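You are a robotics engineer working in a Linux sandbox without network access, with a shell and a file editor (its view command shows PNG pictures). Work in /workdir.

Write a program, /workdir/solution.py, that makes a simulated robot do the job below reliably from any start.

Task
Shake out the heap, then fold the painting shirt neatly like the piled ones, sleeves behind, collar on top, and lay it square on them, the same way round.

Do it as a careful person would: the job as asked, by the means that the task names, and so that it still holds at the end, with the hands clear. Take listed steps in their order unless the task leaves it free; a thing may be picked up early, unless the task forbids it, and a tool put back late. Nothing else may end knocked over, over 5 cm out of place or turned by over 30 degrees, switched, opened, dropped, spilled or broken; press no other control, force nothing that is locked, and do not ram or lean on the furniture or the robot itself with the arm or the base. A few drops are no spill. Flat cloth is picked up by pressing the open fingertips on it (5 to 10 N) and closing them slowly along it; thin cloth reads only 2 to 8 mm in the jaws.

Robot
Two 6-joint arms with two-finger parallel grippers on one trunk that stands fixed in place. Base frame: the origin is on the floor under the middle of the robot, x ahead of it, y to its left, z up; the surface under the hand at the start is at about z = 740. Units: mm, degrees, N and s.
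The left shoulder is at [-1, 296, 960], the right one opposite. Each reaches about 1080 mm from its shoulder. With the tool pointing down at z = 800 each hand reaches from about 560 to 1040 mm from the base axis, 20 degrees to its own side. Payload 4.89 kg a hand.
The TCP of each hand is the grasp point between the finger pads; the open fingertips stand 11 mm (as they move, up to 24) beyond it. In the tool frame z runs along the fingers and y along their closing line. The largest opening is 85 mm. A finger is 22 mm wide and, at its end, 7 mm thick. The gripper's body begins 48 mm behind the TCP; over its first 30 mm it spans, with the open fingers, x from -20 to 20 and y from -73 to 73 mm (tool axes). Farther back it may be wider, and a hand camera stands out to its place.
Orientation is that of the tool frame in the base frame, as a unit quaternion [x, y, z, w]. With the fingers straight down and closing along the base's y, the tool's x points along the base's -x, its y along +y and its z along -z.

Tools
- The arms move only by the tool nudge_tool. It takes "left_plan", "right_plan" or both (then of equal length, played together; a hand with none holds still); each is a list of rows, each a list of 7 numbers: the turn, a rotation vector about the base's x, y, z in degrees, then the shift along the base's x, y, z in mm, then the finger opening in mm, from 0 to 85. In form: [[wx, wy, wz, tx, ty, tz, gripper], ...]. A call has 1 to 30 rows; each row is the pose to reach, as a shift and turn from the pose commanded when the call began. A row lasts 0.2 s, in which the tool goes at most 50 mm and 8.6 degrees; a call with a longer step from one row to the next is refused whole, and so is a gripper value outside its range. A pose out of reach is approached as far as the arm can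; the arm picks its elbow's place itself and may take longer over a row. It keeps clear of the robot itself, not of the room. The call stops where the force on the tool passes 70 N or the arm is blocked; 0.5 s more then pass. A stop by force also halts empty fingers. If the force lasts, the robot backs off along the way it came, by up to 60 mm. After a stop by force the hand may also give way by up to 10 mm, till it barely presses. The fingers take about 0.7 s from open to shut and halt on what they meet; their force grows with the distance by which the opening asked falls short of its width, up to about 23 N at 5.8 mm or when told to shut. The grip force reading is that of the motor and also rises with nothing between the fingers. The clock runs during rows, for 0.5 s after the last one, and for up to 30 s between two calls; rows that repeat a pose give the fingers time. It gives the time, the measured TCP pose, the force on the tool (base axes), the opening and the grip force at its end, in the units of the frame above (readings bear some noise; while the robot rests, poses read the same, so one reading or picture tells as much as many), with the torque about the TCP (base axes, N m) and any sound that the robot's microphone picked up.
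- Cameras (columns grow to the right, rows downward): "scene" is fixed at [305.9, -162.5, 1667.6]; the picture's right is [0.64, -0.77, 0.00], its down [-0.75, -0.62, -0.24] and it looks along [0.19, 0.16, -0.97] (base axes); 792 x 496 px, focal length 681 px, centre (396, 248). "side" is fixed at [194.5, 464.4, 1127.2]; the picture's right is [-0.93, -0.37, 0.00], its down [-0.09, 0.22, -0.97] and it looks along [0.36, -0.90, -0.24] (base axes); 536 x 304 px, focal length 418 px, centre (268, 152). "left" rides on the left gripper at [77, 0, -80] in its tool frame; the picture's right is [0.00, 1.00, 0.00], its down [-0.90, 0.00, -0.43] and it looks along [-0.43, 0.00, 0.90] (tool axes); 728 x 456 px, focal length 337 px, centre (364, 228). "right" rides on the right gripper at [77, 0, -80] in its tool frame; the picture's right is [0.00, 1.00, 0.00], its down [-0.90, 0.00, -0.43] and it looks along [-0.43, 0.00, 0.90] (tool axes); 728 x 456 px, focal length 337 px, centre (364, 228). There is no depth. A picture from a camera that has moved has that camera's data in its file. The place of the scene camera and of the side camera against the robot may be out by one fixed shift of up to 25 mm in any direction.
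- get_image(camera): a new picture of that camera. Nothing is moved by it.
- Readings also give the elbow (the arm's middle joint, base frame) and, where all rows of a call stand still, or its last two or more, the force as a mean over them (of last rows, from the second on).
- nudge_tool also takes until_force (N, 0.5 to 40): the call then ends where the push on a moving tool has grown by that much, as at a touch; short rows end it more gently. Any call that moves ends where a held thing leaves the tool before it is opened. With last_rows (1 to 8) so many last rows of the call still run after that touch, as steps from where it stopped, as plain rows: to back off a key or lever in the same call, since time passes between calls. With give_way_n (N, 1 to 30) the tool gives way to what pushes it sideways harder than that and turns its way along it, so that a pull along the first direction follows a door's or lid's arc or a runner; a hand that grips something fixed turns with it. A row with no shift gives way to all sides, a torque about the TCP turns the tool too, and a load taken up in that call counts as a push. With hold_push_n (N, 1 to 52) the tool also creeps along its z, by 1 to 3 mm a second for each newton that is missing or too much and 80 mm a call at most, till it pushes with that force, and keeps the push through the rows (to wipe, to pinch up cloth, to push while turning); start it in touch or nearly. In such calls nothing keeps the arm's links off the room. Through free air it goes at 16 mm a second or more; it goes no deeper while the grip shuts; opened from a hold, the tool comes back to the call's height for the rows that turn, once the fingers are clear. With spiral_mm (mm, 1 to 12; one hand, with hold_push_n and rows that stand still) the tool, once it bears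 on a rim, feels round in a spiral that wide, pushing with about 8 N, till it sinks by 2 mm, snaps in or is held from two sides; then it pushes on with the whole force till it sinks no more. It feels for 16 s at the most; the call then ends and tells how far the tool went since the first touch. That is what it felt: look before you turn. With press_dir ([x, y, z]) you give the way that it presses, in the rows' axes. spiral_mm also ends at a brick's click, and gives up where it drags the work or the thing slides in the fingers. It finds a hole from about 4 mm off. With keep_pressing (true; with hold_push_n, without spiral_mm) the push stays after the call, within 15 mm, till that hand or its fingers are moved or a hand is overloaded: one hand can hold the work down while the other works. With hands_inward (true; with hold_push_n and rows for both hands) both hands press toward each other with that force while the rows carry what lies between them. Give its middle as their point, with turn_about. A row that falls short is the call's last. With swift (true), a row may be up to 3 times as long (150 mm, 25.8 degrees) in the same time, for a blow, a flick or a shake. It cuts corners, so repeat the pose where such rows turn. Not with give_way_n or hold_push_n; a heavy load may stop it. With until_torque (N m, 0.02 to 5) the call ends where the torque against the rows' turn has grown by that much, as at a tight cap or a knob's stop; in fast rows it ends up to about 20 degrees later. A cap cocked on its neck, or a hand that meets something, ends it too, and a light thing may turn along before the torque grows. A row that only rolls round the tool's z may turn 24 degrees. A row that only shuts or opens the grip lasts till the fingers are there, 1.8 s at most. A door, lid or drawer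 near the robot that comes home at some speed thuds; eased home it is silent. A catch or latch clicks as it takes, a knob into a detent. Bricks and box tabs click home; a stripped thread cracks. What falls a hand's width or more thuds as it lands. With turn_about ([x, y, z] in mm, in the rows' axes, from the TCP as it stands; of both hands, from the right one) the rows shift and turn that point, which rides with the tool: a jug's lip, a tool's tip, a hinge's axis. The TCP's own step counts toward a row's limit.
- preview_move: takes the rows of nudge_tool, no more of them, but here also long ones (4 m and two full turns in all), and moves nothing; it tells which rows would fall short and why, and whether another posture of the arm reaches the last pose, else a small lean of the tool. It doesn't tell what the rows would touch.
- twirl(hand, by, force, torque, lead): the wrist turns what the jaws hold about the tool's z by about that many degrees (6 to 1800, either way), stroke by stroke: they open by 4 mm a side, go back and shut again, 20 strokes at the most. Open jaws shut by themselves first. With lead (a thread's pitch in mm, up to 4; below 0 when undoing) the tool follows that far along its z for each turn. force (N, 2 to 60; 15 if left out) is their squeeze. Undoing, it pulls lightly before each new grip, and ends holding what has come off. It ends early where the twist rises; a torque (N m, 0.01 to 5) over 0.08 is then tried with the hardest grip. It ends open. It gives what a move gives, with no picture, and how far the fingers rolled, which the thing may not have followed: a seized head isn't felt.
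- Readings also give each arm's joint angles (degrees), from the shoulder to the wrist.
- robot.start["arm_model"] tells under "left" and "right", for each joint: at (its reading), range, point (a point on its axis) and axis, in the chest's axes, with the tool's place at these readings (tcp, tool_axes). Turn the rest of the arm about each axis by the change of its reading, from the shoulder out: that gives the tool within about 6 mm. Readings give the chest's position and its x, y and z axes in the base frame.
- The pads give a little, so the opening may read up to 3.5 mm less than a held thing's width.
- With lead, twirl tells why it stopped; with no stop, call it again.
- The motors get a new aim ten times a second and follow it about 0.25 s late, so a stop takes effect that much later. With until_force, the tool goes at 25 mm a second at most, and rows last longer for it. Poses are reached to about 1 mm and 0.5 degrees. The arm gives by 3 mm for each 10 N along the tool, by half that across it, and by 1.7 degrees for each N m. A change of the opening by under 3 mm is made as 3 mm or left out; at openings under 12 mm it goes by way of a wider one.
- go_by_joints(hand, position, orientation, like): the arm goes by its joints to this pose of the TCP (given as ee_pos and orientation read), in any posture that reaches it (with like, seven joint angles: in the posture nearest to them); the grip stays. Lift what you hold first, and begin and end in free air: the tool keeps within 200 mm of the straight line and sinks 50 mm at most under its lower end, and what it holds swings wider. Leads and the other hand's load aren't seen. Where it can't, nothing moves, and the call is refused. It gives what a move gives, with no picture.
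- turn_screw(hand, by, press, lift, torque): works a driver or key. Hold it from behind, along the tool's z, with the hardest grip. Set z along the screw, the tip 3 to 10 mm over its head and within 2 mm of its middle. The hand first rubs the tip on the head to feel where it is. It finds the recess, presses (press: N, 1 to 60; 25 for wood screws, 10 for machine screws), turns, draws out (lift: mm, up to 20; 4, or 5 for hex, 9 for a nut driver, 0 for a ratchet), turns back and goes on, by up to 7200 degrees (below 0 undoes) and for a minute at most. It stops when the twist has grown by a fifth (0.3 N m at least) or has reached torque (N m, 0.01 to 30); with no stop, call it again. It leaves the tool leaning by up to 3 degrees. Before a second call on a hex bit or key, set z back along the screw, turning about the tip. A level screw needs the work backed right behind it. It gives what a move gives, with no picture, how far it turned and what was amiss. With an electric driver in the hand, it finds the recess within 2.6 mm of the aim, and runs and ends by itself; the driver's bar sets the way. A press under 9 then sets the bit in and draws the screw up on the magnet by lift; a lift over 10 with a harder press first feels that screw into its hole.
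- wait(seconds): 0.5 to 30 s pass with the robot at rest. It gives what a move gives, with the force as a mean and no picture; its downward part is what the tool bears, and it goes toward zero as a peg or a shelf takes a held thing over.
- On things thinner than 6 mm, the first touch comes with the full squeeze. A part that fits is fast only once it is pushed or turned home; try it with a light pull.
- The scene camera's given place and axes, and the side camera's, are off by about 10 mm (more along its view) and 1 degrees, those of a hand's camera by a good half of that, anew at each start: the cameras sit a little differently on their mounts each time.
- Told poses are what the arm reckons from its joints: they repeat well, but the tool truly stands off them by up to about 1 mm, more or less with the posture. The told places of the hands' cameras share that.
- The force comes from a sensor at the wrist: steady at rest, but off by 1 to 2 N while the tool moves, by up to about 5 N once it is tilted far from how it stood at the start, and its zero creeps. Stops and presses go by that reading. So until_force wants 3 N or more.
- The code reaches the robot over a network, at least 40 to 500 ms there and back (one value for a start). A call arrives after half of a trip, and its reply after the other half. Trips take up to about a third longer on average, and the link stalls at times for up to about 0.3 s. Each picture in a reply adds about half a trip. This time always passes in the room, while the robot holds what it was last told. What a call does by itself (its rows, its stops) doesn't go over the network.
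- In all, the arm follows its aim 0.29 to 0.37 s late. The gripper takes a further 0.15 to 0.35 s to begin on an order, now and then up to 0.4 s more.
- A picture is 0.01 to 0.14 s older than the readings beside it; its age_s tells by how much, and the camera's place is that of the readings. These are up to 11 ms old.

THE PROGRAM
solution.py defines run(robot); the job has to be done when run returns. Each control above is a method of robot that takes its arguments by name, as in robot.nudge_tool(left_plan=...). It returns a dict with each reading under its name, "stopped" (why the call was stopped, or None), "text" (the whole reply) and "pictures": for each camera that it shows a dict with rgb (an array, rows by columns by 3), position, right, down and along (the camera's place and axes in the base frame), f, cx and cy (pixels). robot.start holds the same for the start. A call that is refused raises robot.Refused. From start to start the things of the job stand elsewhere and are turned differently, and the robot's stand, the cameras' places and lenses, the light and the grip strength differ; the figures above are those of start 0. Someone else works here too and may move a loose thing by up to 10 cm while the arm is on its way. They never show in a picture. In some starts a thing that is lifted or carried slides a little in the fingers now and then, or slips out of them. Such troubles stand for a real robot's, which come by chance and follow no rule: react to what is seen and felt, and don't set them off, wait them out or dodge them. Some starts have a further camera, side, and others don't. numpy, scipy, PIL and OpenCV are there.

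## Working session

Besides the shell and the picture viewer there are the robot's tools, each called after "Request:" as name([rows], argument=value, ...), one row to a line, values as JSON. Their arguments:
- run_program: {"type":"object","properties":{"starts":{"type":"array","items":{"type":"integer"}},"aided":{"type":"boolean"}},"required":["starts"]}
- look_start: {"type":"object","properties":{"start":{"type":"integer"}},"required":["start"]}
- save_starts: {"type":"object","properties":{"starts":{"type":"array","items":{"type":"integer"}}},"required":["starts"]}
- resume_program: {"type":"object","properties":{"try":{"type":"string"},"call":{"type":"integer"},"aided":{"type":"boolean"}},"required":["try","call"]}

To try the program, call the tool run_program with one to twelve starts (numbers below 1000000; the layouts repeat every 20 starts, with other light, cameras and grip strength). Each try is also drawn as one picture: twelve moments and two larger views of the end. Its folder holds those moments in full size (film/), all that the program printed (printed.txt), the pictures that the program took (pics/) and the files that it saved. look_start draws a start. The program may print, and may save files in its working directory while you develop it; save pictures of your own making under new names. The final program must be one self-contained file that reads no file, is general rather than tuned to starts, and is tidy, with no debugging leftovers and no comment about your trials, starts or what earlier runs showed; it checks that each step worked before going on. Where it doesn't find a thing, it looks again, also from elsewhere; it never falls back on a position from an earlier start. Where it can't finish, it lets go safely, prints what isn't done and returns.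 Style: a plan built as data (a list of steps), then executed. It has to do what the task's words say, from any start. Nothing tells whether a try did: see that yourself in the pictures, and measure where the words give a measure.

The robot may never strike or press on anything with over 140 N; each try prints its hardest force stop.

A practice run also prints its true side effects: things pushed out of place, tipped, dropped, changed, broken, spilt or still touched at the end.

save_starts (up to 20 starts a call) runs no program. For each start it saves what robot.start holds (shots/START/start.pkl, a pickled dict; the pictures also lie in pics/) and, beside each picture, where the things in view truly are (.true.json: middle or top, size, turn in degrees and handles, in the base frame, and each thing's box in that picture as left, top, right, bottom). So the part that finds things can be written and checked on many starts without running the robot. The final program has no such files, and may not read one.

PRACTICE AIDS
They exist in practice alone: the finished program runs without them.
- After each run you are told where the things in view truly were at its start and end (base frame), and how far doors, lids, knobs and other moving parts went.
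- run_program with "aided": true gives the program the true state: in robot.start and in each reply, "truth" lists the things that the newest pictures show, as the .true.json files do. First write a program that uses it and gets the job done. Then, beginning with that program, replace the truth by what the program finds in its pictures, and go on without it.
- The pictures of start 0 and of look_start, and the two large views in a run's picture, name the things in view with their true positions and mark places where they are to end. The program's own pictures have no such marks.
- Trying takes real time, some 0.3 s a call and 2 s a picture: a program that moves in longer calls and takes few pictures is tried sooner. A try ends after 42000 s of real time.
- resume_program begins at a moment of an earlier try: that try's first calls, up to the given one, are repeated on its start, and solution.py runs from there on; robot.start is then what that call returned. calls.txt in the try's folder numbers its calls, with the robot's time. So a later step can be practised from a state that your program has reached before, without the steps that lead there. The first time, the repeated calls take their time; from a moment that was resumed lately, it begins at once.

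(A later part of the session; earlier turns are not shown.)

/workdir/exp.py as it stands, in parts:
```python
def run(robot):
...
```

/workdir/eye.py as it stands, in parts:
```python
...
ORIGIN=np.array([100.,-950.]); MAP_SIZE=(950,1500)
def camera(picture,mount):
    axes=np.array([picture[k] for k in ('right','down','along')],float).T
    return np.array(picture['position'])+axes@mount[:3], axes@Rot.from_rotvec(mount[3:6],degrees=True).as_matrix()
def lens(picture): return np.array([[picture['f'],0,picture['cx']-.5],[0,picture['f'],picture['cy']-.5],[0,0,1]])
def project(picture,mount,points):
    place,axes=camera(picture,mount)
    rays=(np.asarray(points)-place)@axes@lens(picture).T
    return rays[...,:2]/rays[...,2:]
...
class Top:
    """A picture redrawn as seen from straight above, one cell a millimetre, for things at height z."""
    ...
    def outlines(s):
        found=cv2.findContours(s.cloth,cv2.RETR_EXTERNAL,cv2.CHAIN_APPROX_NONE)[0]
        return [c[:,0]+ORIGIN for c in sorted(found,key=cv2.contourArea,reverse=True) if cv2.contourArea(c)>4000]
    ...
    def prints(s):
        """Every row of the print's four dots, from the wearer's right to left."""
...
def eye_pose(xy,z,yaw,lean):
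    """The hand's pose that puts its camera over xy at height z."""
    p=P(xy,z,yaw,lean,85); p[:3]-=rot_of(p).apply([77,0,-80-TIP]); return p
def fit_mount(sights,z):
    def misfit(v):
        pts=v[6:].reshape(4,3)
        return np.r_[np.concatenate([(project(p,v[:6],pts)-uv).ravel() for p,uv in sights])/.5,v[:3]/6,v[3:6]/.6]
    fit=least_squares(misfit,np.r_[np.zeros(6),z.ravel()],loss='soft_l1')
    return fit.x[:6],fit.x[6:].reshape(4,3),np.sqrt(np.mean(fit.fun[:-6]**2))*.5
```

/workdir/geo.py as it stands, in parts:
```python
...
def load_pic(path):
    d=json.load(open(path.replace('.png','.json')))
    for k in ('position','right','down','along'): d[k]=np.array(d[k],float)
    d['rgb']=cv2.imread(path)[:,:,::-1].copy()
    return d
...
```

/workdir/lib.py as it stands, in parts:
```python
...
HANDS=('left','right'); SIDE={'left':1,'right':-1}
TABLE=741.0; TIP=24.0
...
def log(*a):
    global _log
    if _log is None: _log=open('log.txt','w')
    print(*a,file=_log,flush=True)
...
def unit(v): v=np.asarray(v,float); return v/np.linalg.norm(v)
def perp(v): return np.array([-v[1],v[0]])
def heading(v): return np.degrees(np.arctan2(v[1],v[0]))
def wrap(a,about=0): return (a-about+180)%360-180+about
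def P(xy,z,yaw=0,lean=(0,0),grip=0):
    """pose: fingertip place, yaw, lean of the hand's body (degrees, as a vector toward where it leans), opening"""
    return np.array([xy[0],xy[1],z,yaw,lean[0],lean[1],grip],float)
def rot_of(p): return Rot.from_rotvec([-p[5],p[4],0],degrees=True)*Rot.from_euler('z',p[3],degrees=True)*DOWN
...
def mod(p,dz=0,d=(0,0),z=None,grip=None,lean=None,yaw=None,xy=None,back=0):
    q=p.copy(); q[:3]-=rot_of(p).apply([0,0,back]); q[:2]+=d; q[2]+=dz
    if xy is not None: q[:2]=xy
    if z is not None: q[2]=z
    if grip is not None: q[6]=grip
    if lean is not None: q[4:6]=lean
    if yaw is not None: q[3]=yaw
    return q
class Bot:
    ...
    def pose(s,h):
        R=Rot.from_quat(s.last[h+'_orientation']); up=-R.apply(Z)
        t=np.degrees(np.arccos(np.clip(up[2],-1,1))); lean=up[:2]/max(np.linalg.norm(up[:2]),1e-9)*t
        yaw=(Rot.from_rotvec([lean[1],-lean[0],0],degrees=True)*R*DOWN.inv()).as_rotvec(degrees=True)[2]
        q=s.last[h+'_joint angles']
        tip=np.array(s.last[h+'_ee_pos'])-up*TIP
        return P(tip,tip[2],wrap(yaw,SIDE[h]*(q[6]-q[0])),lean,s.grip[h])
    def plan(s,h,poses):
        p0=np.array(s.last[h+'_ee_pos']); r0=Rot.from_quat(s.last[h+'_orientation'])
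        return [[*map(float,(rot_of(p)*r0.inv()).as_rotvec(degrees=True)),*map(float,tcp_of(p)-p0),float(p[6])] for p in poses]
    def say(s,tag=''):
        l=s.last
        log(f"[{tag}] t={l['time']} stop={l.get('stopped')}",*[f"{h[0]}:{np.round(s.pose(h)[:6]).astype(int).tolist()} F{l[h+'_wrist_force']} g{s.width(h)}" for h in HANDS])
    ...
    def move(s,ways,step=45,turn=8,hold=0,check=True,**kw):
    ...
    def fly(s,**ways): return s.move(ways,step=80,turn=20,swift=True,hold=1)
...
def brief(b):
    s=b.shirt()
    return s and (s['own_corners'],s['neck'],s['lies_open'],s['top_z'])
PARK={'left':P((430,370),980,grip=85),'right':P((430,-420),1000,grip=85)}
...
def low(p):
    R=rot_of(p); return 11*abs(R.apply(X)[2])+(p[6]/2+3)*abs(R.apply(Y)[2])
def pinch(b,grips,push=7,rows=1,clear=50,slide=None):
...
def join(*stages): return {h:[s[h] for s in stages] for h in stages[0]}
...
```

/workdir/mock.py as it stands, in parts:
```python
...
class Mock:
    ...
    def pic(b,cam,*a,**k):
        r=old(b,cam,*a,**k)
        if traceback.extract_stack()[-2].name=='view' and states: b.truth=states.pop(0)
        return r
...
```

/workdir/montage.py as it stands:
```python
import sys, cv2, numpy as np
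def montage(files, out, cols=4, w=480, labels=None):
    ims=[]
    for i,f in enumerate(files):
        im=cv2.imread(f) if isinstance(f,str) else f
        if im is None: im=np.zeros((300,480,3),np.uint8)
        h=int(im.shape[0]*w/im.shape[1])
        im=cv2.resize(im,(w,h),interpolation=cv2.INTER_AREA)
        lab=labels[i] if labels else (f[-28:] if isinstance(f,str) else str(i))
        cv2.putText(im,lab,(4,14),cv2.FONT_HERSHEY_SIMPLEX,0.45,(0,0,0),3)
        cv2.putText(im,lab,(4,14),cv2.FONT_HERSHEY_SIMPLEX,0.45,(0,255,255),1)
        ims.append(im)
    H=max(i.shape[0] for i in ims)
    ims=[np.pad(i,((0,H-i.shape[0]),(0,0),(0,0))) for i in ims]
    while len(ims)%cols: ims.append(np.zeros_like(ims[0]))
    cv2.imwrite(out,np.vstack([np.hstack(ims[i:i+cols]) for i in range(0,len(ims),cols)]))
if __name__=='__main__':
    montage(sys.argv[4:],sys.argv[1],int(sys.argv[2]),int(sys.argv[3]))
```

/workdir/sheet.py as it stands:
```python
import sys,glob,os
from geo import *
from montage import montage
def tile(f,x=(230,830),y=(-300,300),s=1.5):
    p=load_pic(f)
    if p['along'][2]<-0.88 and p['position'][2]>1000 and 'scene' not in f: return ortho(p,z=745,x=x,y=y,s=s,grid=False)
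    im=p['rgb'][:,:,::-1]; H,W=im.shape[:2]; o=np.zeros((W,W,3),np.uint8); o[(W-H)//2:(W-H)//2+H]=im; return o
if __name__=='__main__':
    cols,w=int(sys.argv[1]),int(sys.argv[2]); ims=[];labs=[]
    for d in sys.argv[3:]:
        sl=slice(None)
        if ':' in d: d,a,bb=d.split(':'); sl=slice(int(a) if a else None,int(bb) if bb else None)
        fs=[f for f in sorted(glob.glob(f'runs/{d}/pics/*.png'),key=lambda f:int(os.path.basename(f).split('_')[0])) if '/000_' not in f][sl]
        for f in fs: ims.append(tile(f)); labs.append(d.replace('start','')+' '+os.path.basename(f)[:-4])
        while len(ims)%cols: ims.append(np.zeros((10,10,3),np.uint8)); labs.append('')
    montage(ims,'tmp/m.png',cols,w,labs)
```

View /workdir/tmp/m.png

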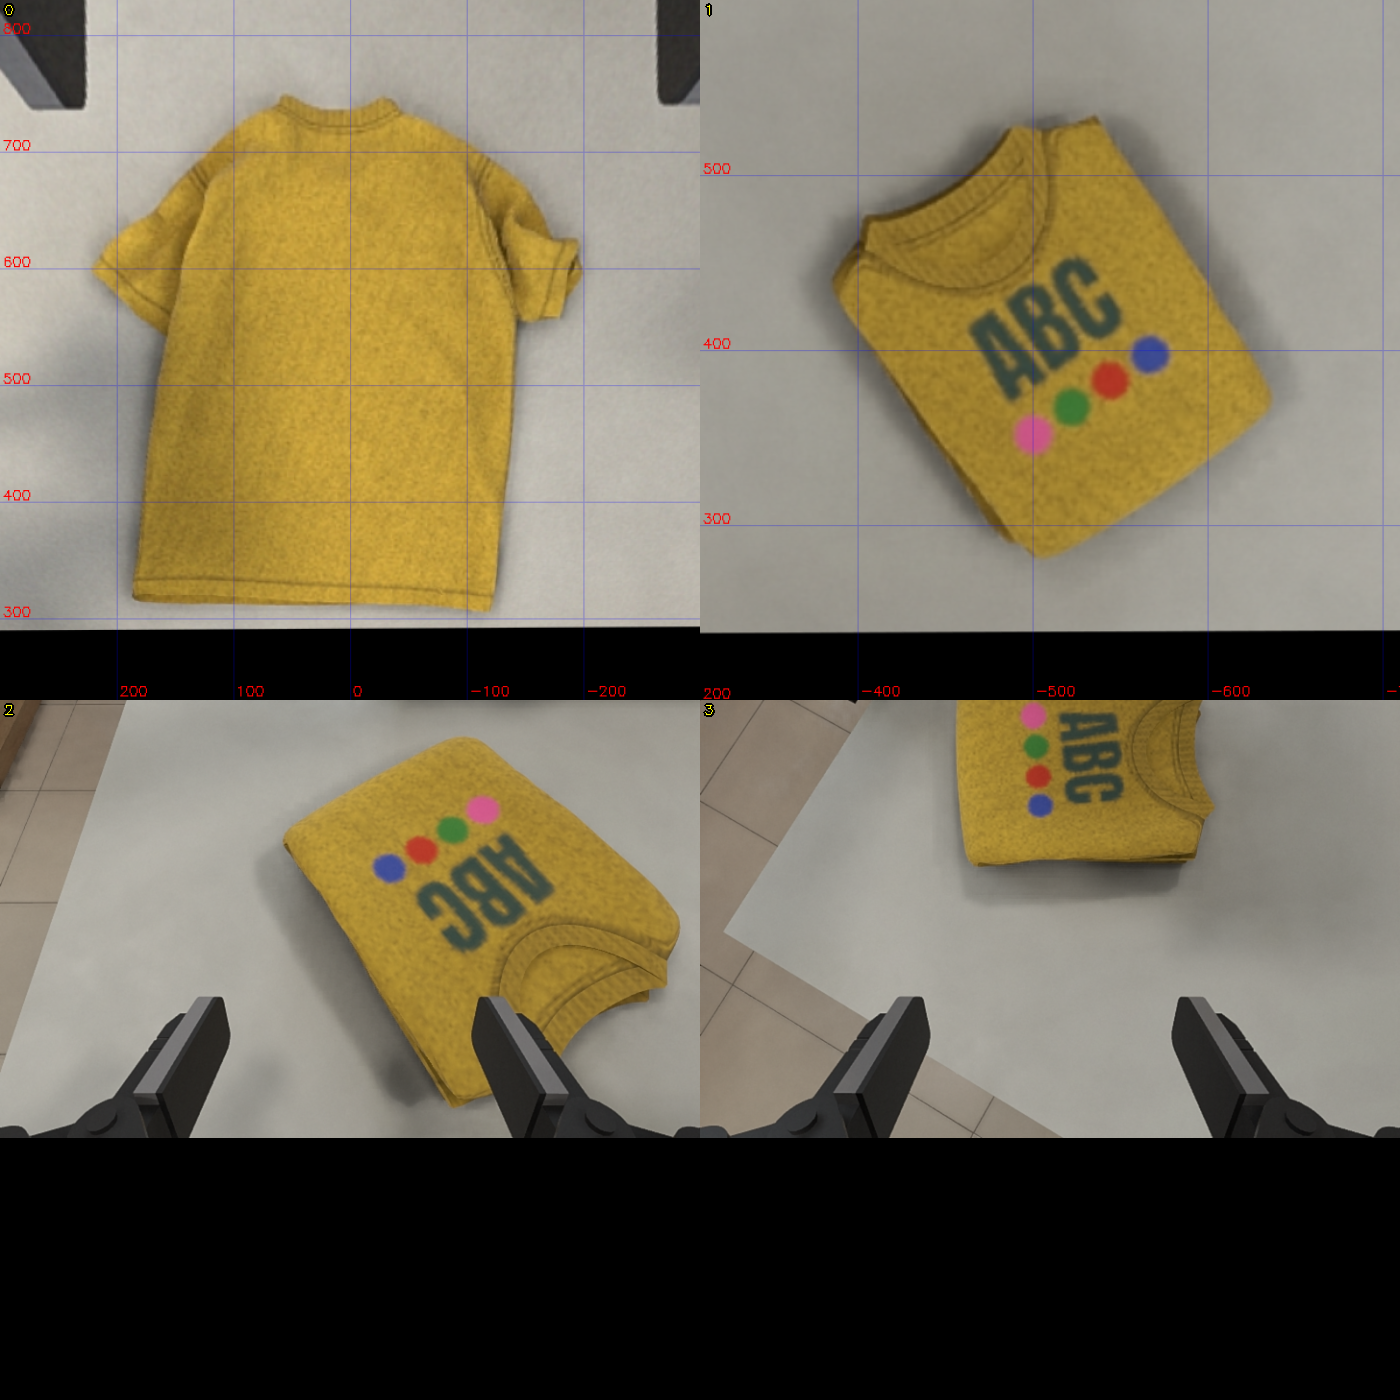

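```bash
cd /workdir && cat > shape.py <<'EOF'
def resample(outline,step=2):
    """The outline smoothed, anticlockwise and in even steps."""
    pts=ndimage.gaussian_filter1d(outline.astype(float),2,axis=0,mode='wrap')
    if cv2.contourArea(pts.astype(np.float32),True)<0: pts=pts[::-1]
    pts=np.r_[pts,pts[:1]]; run=np.r_[0,np.cumsum(np.linalg.norm(np.diff(pts,axis=0),axis=1))]
    at=np.arange(0,run[-1],step)
    return np.c_[np.interp(at,run,pts[:,0]),np.interp(at,run,pts[:,1])]
def turns(pts,span):
    ahead,behind=np.roll(pts,-span,0)-pts,pts-np.roll(pts,span,0)
    return wrap(heading(ahead.T)-heading(behind.T))
def corners(pts,span=15,least=45):
    turn=turns(pts,span)
    return np.flatnonzero((turn>least)&(turn>=ndimage.maximum_filter1d(turn,2*span+1,mode='wrap')))
def find_hems(pts):
    """Pairs of square corners a hem's width apart with a straight edge between them, the likeliest first."""
    found=[]; n=len(pts); tips=corners(pts)
    for i in tips:
        for j in tips:
            chord=pts[j]-pts[i]; width=np.linalg.norm(chord)
            if not 245<width<350: continue
            along=chord/width; inward=perp(along)
            edge=(pts[np.arange(i,i+(j-i)%n)%n]-pts[i])@inward
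            splay=[wrap(heading(pts[(k+step)%n]-pts[k])-heading(inward)) for k,step in ((i,-35),(j,35))]
            score=np.abs(edge).max()/12+np.sum(np.square(splay))/30**2+((width-308)/35)**2
            if score<5: found.append((score,pts[i],pts[j]))
    return sorted(found,key=lambda f:f[0])
EOF
cat > t_hem.py <<'EOF'
import sys,glob,json
exec(open('lib.py').read()); exec(open('eye.py').read()); exec(open('shape.py').read())
from geo import load_pic
from montage import montage
ims=[];labs=[]
for f in sorted(glob.glob('runs/012*/pics/*right.png')+glob.glob('runs/010*/pics/*right.png')):
    p=load_pic(f)
    if not(p['position'][2]>1250 and abs(p['position'][1])<20 and abs(p['along'][0]-.43)<.05): continue
    t=Top(p,np.zeros(6),745); os_=t.outlines()
    o=min(os_,key=lambda o:abs(o[:,1].mean())); pts=resample(o); hs=find_hems(pts)
    im=np.clip(t.rgb[...,::-1],0,255).astype(np.uint8).copy()
    for k in corners(pts): cv2.circle(im,tuple((pts[k]-ORIGIN).astype(int)),5,(255,0,0),-1)
    for k,(sc,a,b) in enumerate(hs): cv2.line(im,tuple((a-ORIGIN).astype(int)),tuple((b-ORIGIN).astype(int)),(0,0,255) if k==0 else (255,0,255),3)
    im=im[650:1250,130:730].transpose(1,0,2)[::-1,::-1]
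    ims.append(im.copy()); labs.append(f[5:].replace('start','').replace('/pics/',' ')[:-10]+' '+' '.join('%.1f'%h[0] for h in hs))
print(len(ims)); montage(ims[:63],'tmp/m.png',9,215,labs)
EOF
python3 t_hem.py
```

```text
0Traceback (most recent call last):
  File "/workdir/t_hem.py", line 16, in <module>
    print(len(ims)); montage(ims[:63],'tmp/m.png',9,215,labs)
                     ~~~~~~~^^^^^^^^^^^^^^^^^^^^^^^^^^^^^^^^^
  File "/workdir/montage.py", line 13, in montage
    H=max(i.shape[0] for i in ims)
ValueError: max() iterable argument is empty
```

View /workdir/tmp/m.png

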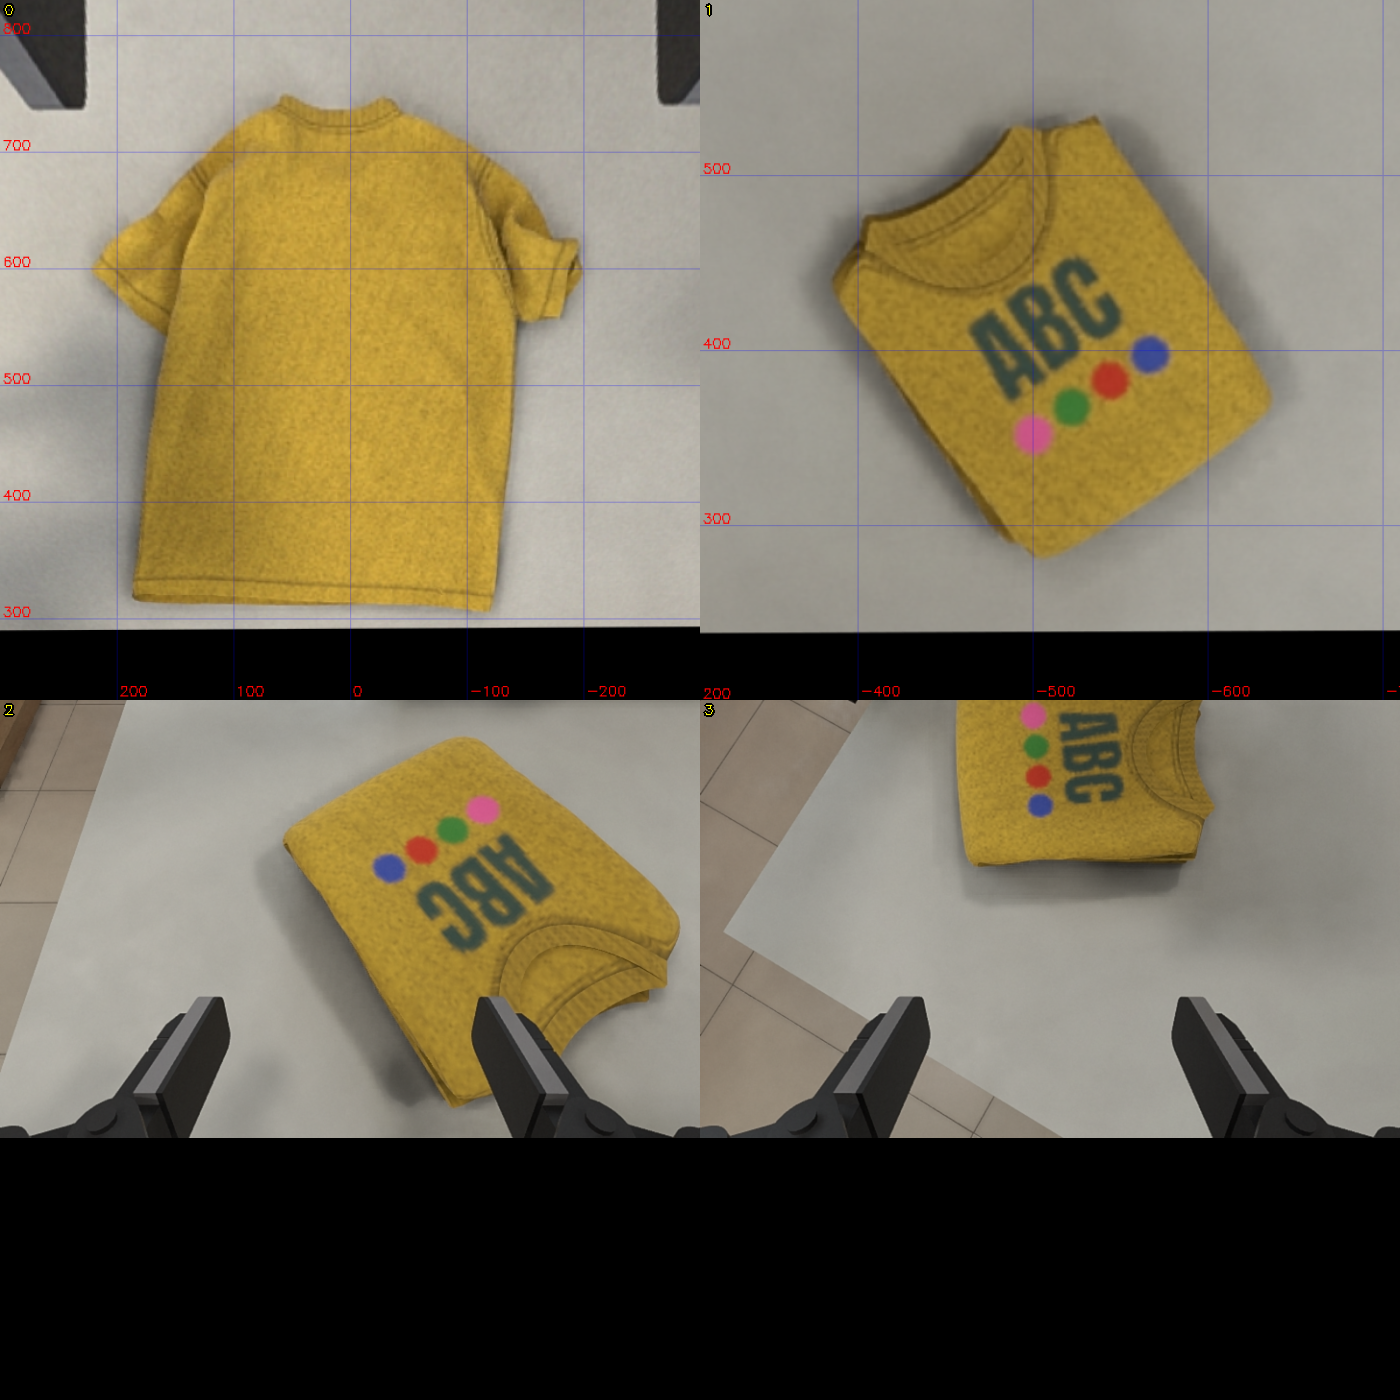

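```bash
cd /workdir && cat runs/014_start1/pics/037_right.json; sed -i "s/abs(p\['along'\]\[0\]-.43)<.05/p['along'][2]<-.88/; s/abs(p\['position'\]\[1\])<20/abs(p['position'][1])<30/; s/\[2\]>1250/[2]>1200/" t_hem.py && python3 t_hem.py
```

```text
{"position": [372.8, -0.2, 1272.9], "right": [-0.0047, 1.0, 0.0051], "down": [0.9039, 0.0021, 0.4277], "along": [0.4277, 0.0066, -0.9039], "f": 337.4, "cx": 364.0, "cy": 228.0, "age_s": 0.024}14
```

View /workdir/tmp/m.png

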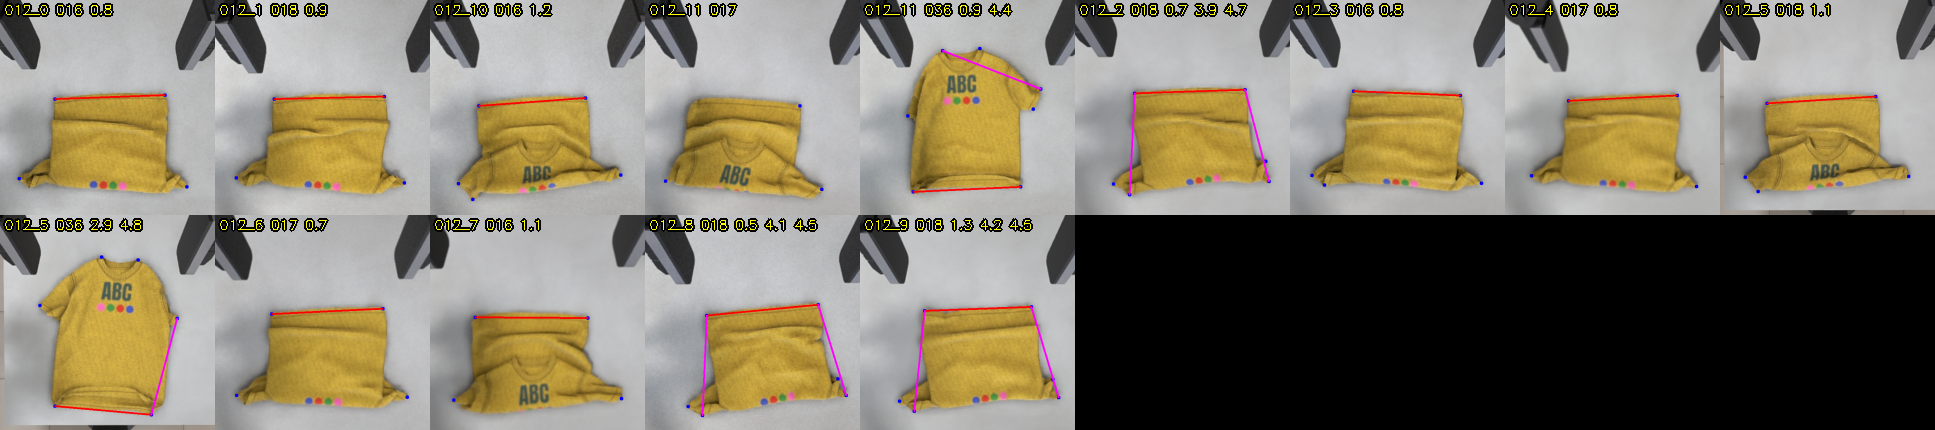

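```bash
cd /workdir && sed -i 's/least=45/least=30/' shape.py && cat >> shape.py <<'EOF'
def extreme(pts,way,band=3):
    reach=pts@way
    best=pts[reach.argmax()]
    return pts[(reach>reach.max()-band)&(np.linalg.norm(pts-best,axis=1)<25)].mean(0)
class Frame:
    """Places on the shirt: u from the collar toward the hem, v across, positive to the robot's left."""
    def __init__(s,origin,up):
        s.origin,s.up=origin,unit(up); s.across=perp(s.up)*np.sign(s.up[0])
    def at(s,u,v): return s.origin-s.up*u+s.across*v
    def of(s,p): return np.stack([(s.origin-p)@s.up,(p-s.origin)@s.across],-1)
def neck_frame(pts,foot,up):
    frame=Frame(foot,up)
    for _ in range(3):
        v=frame.of(pts)[:,1]
        tips=[extreme(pts[(v*side>5)&(v*side<85)],frame.up+.2*side*frame.across) for side in (1,-1)]
        neck=np.mean(tips,0); frame=Frame(neck,neck-foot)
    return frame
EOF
cat > fold.py <<'EOF'
MOUNT=np.zeros(6)
def calibrate(b):
    global MOUNT
    b.fly(left=PARK['left'],right=P((490,-450),1120,0,(15,0),85))
    p=b.pic('right'); top=Top(p,MOUNT,780)
    row=min(top.prints(),key=lambda r:r[:,1].mean()); c=row.mean(0); pts=np.c_[row,[780]*4]; sights=[]
    for yaw,lean,d,off in [(0,(25,0),300,(50,0)),(70,(20,20),260,(30,0)),(70,(0,-12),330,(0,0)),(0,(-5,0),300,(0,100)),(-60,(15,-25),280,(40,-60)),(-60,(25,15),240,(0,0)),(0,(45,0),220,(0,-60))]:
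        q=P((0,0),0,yaw,lean,85); ray=rot_of(q).apply([-.2,0,.98])
        eye=np.r_[c,780]-ray*d+[*off,0]
        q=eye_pose(eye[:2],eye[2],yaw,lean)
        if 'short' in b.r.preview_move(right_plan=b.plan('right',[q]))['text']: continue
        b.fly(right=q); p=b.pic('right'); top=Top(p,MOUNT,780)
        rows=[r for r in top.prints() if np.linalg.norm(r.mean(0)-c)<50]
        if rows: sights.append((p,project(p,MOUNT,np.c_[rows[0],[780]*4])))
    MOUNT,pts,rms=fit_mount(sights,pts); log('FIT',len(sights),np.round(MOUNT,2).tolist(),np.round(pts,1).tolist(),round(rms,2))
    b.fly(right=P((490,-450),1080,0,(10,0),85))
    return pts
def look(b,z=745,x=450):
    b.fly(left=PARK['left']); b.fly(right=P((x,0),1170,0,(0,0),85))
    top=Top(b.pic('right'),MOUNT,z); log('VIEW',brief(b))
    return resample(min(top.outlines(),key=lambda o:abs(o[:,1].mean())))
def edge_grip(point,out,yaw,lean=35,opening=30,before=22):
    return P(point+out*before,TABLE,wrap(2*(heading(out)+90),2*yaw)/2,out*lean,opening)
def hover(p): return mod(p,dz=110)
def release(b,away,opening=24,back=22):
    ways={}
    for h,d in away.items():
        p=b.pose(h); q=mod(p,grip=opening); q[2]+=low(q)-low(p)
        ways[h]=[q,q,q,mod(q,d=d*back,dz=6),mod(q,d=d*back,dz=90,lean=q[4:6]*.6)]
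    b.move(ways)
def arch(start,end,height,n=8):
    out=[]
    for t in np.linspace(0,1,n+1)[1:]:
        p=start+(end-start)*t; p[2]+=height*np.interp(t,[0,.125,.375,.5,.625,.875,1],[0,.33,.9,1,.9,.33,0]); out.append(p)
    return out
def fold_side(b,pts,f,length,side,HALF=94.5,pics=False):
    out=f.across*side; uv=f.of(pts)
    tip=extreme(pts[uv[:,0]<230],out); corner=extreme(pts[uv[:,0]>300],unit(out-f.up))
    vh=(uv[uv[:,0]>length-50,1]*side).max(); uh=f.of(corner)[0]-11
    log('fold',side,'tip',f.of(tip).round(),'corner',f.of(corner).round(),round(vh))
    far,near=HANDS[::side]; sleeve,hem=(far,near) if f.up[0]>0 else (near,far)
    grips={sleeve:edge_grip(tip,out,0,30),hem:edge_grip(f.at(uh,side*vh),out,0,30)}
    ends={sleeve:f.at(108,side*(2*HALF-236+14)),hem:f.at(uh,side*(2*HALF-vh+14))}
    if near=='left': b.fly(right=hover(grips['right'])); b.fly(left=hover(grips['left']))
    else: b.fly(right=P((400,-150),1000,grip=30)); b.fly(left=hover(grips['left'])); b.fly(right=hover(grips['right']))
    pinch(b,grips,slide={h:-out*34 for h in HANDS})
    if pics: b.pic('right'); b.pic('left')
    ways={}
    for h in HANDS:
        p=b.pose(h); q=mod(p,xy=ends[h],z=TABLE+(20 if h==sleeve else 14),lean=-out*35)
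        ways[h]=arch(p,q,.36*np.linalg.norm((q-p)[:2]))
    b.move(ways,step=30); b.say('folded')
    if pics: b.pic('right'); b.pic('left')
    release(b,{h:-out for h in HANDS})
    if near=='right': b.fly(right=P((400,-200),1000,grip=30))
def fold_across(b,pts,f,length,pics=False,collar=False):
    uv=f.of(pts); end=(uv[:,0]>length-60)&(uv[:,0]<length-15); grips={}; ends={}; outs={}
    for h in HANDS:
        s=SIDE[h]; v=s*((uv[end,1]*s).max()-20); u=uv[abs(uv[:,1]-v)<8,0].max()
        outs[h]=unit(-f.up+.25*s*f.across); grips[h]=edge_grip(f.at(u,v),outs[h],-s*90); ends[h]=f.at(36,v)
        log('across',h,round(u),round(v))
    b.fly(right=P((430,-200),1000,-SIDE['right']*90,grip=30)); b.fly(**{h:hover(p) for h,p in grips.items()})
    pinch(b,grips,slide={h:-outs[h]*36 for h in HANDS})
    if pics: b.pic('right'); b.pic('left')
    ways={}
    for h in HANDS:
        p=b.pose(h); q=mod(p,xy=ends[h],z=TABLE+26,lean=f.up*33+SIDE[h]*f.across*9,yaw=wrap(2*(heading(f.up)+90),2*p[3])/2)
        ways[h]=arch(p,q,.40*np.linalg.norm((q-p)[:2]))
    b.move(ways,step=35); b.say('folded')
    if pics: b.pic('right'); b.pic('left')
    release(b,{h:f.up for h in HANDS})
    b.fly(right=P((500,-250),980,0,grip=30))
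def flat_frame(pts):
    _,a,c=find_hems(pts)[0]; foot=(a+c)/2
    f=neck_frame(pts,foot,perp(c-a)); length=f.of(foot)[0]+3
    log('frame',f.origin.round(),round(heading(f.up),1),round(length)); return f,length
EOF
cat > exp.py <<'EOF'
def run(robot):
    b=Bot(robot)
    try:
        calibrate(b)
        pts=look(b); f,length=flat_frame(pts)
        for side in (1,-1):
            fold_side(b,pts,f,length,side,pics=True)
            pts=look(b)
        fold_across(b,pts,f,length,pics=True)
        pts=look(b)
    except Trouble as e: print('trouble',e); log('trouble',e)
EOF
cat >> mock.py <<'EOF'
HALFO=[(15,0),(8,35),(0,48),(44,138),(125,225),(196,180),(185,155),(440,157)]
def synth(way,c=(528,0),half=HALFO,clip=(999,999),umax=999,turn=0):
    import cv2
    uv=np.array(half+[(u,-v) for u,v in half[::-1]],float); uv[:,1]=np.clip(uv[:,1],-clip[1],clip[0]); uv[:,0]=np.minimum(uv[:,0],umax)
    t=np.radians(turn); R=np.array([[np.cos(t),-np.sin(t)],[np.sin(t),np.cos(t)]])
    p=np.c_[way*(220-uv[:,0]),uv[:,1]]@R.T+c+[0,700]
    im=np.zeros((1400,1100),np.uint8); cv2.fillPoly(im,[p.astype(np.int32)],1)
    return max(cv2.findContours(im,cv2.RETR_EXTERNAL,cv2.CHAIN_APPROX_NONE)[0],key=len)[:,0]-[0,700]
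def dry2(outlines,V=0,n=1):
    os.chdir('/workdir/tmp'); g={}
    exec(compile(open('/workdir/solution.py').read(),'solution.py','exec'),g)
    m=Mock(n); outlines=list(outlines); g['pick']=lambda *a:V
    class T:
        def __init__(s,*a): pass
        def outlines(s): return [outlines.pop(0) if len(outlines)>1 else outlines[0]]
    g['Top']=T; g['calibrate']=lambda b: np.array([[380,-535,775],[387,-561,775],[394,-587,775],[401,-613,775.]])
    g['run'](m); print('V',V,'time',round(m.t),'calls',m.n)
EOF
cat lib.py eye.py shape.py fold.py exp.py > solution.py && python3 -c "
from mock import *
for w in (1,-1):
    dry2([synth(w),synth(w,clip=(95,999)),synth(w,clip=(95,95))])
"; cat tmp/log.txt | cut -c1-200 | head -30
```

```text
V 0 time 69 calls 29
call 22 run:335 fold_across:312 {'left reach': (-540, [783, 84, 871]), 'left straight': (-26, [783, 84, 871]), 'right reach': (-539, [783, -84, 871]), 'right straight': (-26, [783, -84, 871])}
call 23 run:335 fold_across:313 pinch:107 {'left reach': (-375, [783, 84, 846]), 'left straight': (-26, [783, 84, 846]), 'right reach': (-374, [783, -84, 846]), 'right straight': (-26, [783, -84, 846])}
call 24 run:335 fold_across:313 pinch:114 {'left reach': (-16, [783, 84, 775]), 'left straight': (-26, [783, 84, 775]), 'right reach': (-18, [783, -84, 775]), 'right straight': (-26, [783, -84, 775])}
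V 0 time 70 calls 29
VIEW None
frame [311.   0.] 180.0 439
fold 1 tip [124. 222.] corner [435. 156.] 157
[pinched] t=15.4 stop=None l:[735, 145, 754, 0, 0, 30] F[0, 0, 0] g3.5 r:[434, 210, 754, 0, 0, 30] F[0, 0, 0] g3.5
[folded] t=19.3 stop=None l:[735, 46, 755, 0, 0, -35] F[0, 0, 0] g3.5 r:[419, -33, 761, 0, 0, -35] F[0, 0, 0] g3.5
VIEW None
fold -1 tip [ 123. -222.] corner [ 435. -155.] 157
[pinched] t=37.6 stop=None l:[434, -210, 754, 0, 0, -30] F[0, 0, 0] g3.5 r:[735, -145, 754, 0, 0, -30] F[0, 0, 0] g3.5
[folded] t=41.5 stop=None l:[419, 33, 761, 0, 0, 35] F[0, 0, 0] g3.5 r:[735, -46, 755, 0, 0, 35] F[0, 0, 0] g3.5
VIEW None
across left 437 75
across right 437 -75
[pinched] t=57.7 stop=None l:[734, 72, 755, -76, 34, 8] F[0, 0, 0] g3.5 r:[734, -72, 755, 76, 34, -9] F[0, 0, 0] g3.5
[folded] t=62.4 stop=None l:[347, 75, 767, -90, -33, 9] F[0, 0, 0] g3.5 r:[347, -75, 767, 90, -33, -9] F[0, 0, 0] g3.5
VIEW None
```

Request:
resume_program(try="runs/014_start1", call=27, aided=true)

```text
start 1: the program ran to its end; ended at 136 s after 58 calls; force stops 0; side effects: none; picture: runs/018_start1/film.png
truly, at the start (base frame, mm): yellow painting shirt middle [417.0, -129.0, 772.0], its own corners (two of the hem, then the upper outer ends) [[496.0, -124.0, 741.0], [424.0, -133.0, 741.0], [368.0, -31.0, 741.0], [472.0, -206.0, 741.0]], the middle of its top edge [333.0, -107.0, 745.0], 20% lying open; folded painting shirt middle [409.0, -575.0, 771.0], turned -74.0 degrees; folded painting shirt middle [419.0, -563.0, 750.0], turned -77.0 degrees
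truly, at the end (base frame, mm): yellow painting shirt middle [542.0, 34.0, 748.0], its own corners (two of the hem, then the upper outer ends) [[318.0, -6.0, 751.0], [319.0, 80.0, 753.0], [637.0, -6.0, 749.0], [643.0, 62.0, 758.0]], the middle of its top edge [743.0, 17.0, 743.0], 50% lying open
trouble left short
```

```bash
cd /workdir && cat runs/018_start1/log.txt | cut -c1-600; ls runs/018_start1/pics | grep png; cat runs/018_start1/calls.txt | tail -62 | tr '\n' ';'; python3 sheet.py 4 480 018_start1:8:
```

```text
FIT 7 [3.62, 4.62, 1.02, 0.15, 0.21, 0.38] [[357.5, -545.6, 776.3], [365.3, -571.2, 774.6], [372.8, -596.9, 773.5], [380.2, -622.7, 775.4]] 0.27
VIEW ([[311.0, -103.0, 742.0], [326.0, 190.0, 751.0], [606.0, 213.0, 749.0], [607.0, -184.0, 753.0]], [743.0, 15.0, 742.0], 0.88, 771.0)
frame [748.  17.] -3.2 434
fold 1 tip [154. 199.] corner [434. 150.] 153
[pinched] t=96.0 stop=None l:[605, 212, 744, -3, 2, 30] F[-1.6, -0.5, 5.5] g2.4 r:[334, 181, 743, -3, 2, 30] F[0.4, -1.2, 6.9] g2.0
[folded] t=100.5 stop=None l:[637, -10, 759, -3, -2, -35] F[0.6, -0.9, 0.1] g2.4 r:[329, 90, 752, -3, -2, -35] F[-0.5, 0.8, -0.5] g2.0
VIEW ([[311.0, -103.0, 742.0], [319.0, 81.0, 752.0], [637.0, -12.0, 749.0], [607.0, -184.0, 753.0]], [743.0, 15.0, 742.0], 0.73, 770.0)
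fold -1 tip [ 137. -214.] corner [ 428. -151.] 157
[pinched] t=119.0 stop=None l:[324, -104, 745, -3, -2, -30] F[-0.1, 0.6, 5.6] g2.8 r:[599, -177, 745, -3, -2, -30] F[-0.4, 1.0, 5.2] g2.8
[folded] t=123.5 stop=None l:[328, -7, 753, -3, 2, 35] F[-1.2, 0.0, 0.8] g2.8 r:[642, 56, 758, -3, 2, 35] F[-0.1, -0.5, 1.3] g2.8
VIEW ([[318.0, -6.0, 751.0], [319.0, 80.0, 753.0], [637.0, -6.0, 749.0], [643.0, 62.0, 758.0]], [743.0, 17.0, 743.0], 0.5, 772.0)
across left 437 78
across right 427 -60
[SHORT] t=135.6 stop=None l:[294, 126, 848, -107, -34, 10] F[-0.9, 0.2, 1.1] g30.4 r:[296, -24, 826, 101, -34, -7] F[-0.4, -1.1, -0.4] g30.0
left [ 295.  125.  755. -107.  -33.   10.   30.] time: 135.6
left_ee_pos: [281.1, 130.0, 867.6]
left_orientation: [0.766, 0.567, 0.179, 0.242]
left_wrist_force: [-0.9, 0.2, 1.1]
left_moment: [0.01, -0.02, 0.03]
left_grip_width: 30.4
left_gripper_force: 0.1
left_joint angles: [40.1, 3.2, 0.0, 158.9, 195.0, 103.1, -70.8]
left_elbow: [74.2, 399.1, 1383.9]
left hand out of reach, approached as far as the arm can: row 1 (row 1: the arm would meet the
trouble left short
038_right.png
041_right.png
044_right.png
047_right.png
051_right.png
054_right.png
058_right.png
061_right.png
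064_right.png
069_right.png
077_right.png
078_left.png
081_right.png
082_left.png
088_right.png
094_right.png
095_left.png
098_right.png
099_left.png
104_right.png
24 54.7 s get_image;25 57.0 s nudge_tool;26 59.4 s nudge_tool;27 59.5 s get_image;28 61.8 s nudge_tool;29 62.0 s get_image;30 62.5 s preview_move;31 64.0 s nudge_tool;32 64.2 s get_image;33 64.6 s preview_move;34 66.4 s nudge_tool;35 66.5 s get_image;36 66.9 s preview_move;37 68.5 s nudge_tool;38 68.7 s get_image;39 69.0 s preview_move;40 70.8 s nudge_tool;41 71.0 s get_image;42 71.3 s preview_move;43 73.2 s nudge_tool;44 73.6 s get_image;45 74.0 s preview_move;46 75.5 s nudge_tool;47 75.7 s get_image;48 76.1 s preview_move;49 77.9 s nudge_tool;50 78.0 s get_image;51 80.3 s nudge_tool;52 81.5 s nudge_tool;53 83.7 s nudge_tool;54 83.8 s get_image;55 85.6 s nudge_tool;56 87.4 s nudge_tool;57 89.7 s nudge_tool;58 91.3 s nudge_tool;59 96.0 s nudge_tool;60 96.1 s get_image;61 96.3 s get_image;62 100.5 s nudge_tool;63 100.7 s get_image;64 100.9 s get_image;65 102.9 s nudge_tool;66 104.9 s nudge_tool;67 107.1 s nudge_tool;68 108.9 s nudge_tool;69 109.0 s get_image;70 111.4 s nudge_tool;71 113.8 s nudge_tool;72 115.4 s nudge_tool;73 119.0 s nudge_tool;74 119.1 s get_image;75 119.4 s get_image;76 123.5 s nudge_tool;77 123.6 s get_image;78 123.9 s get_image;79 126.0 s nudge_tool;80 127.9 s nudge_tool;81 130.1 s nudge_tool;82 130.2 s get_image;83 132.4 s nudge_tool;84 134.5 s nudge_tool;85 135.6 s nudge_tool;
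```

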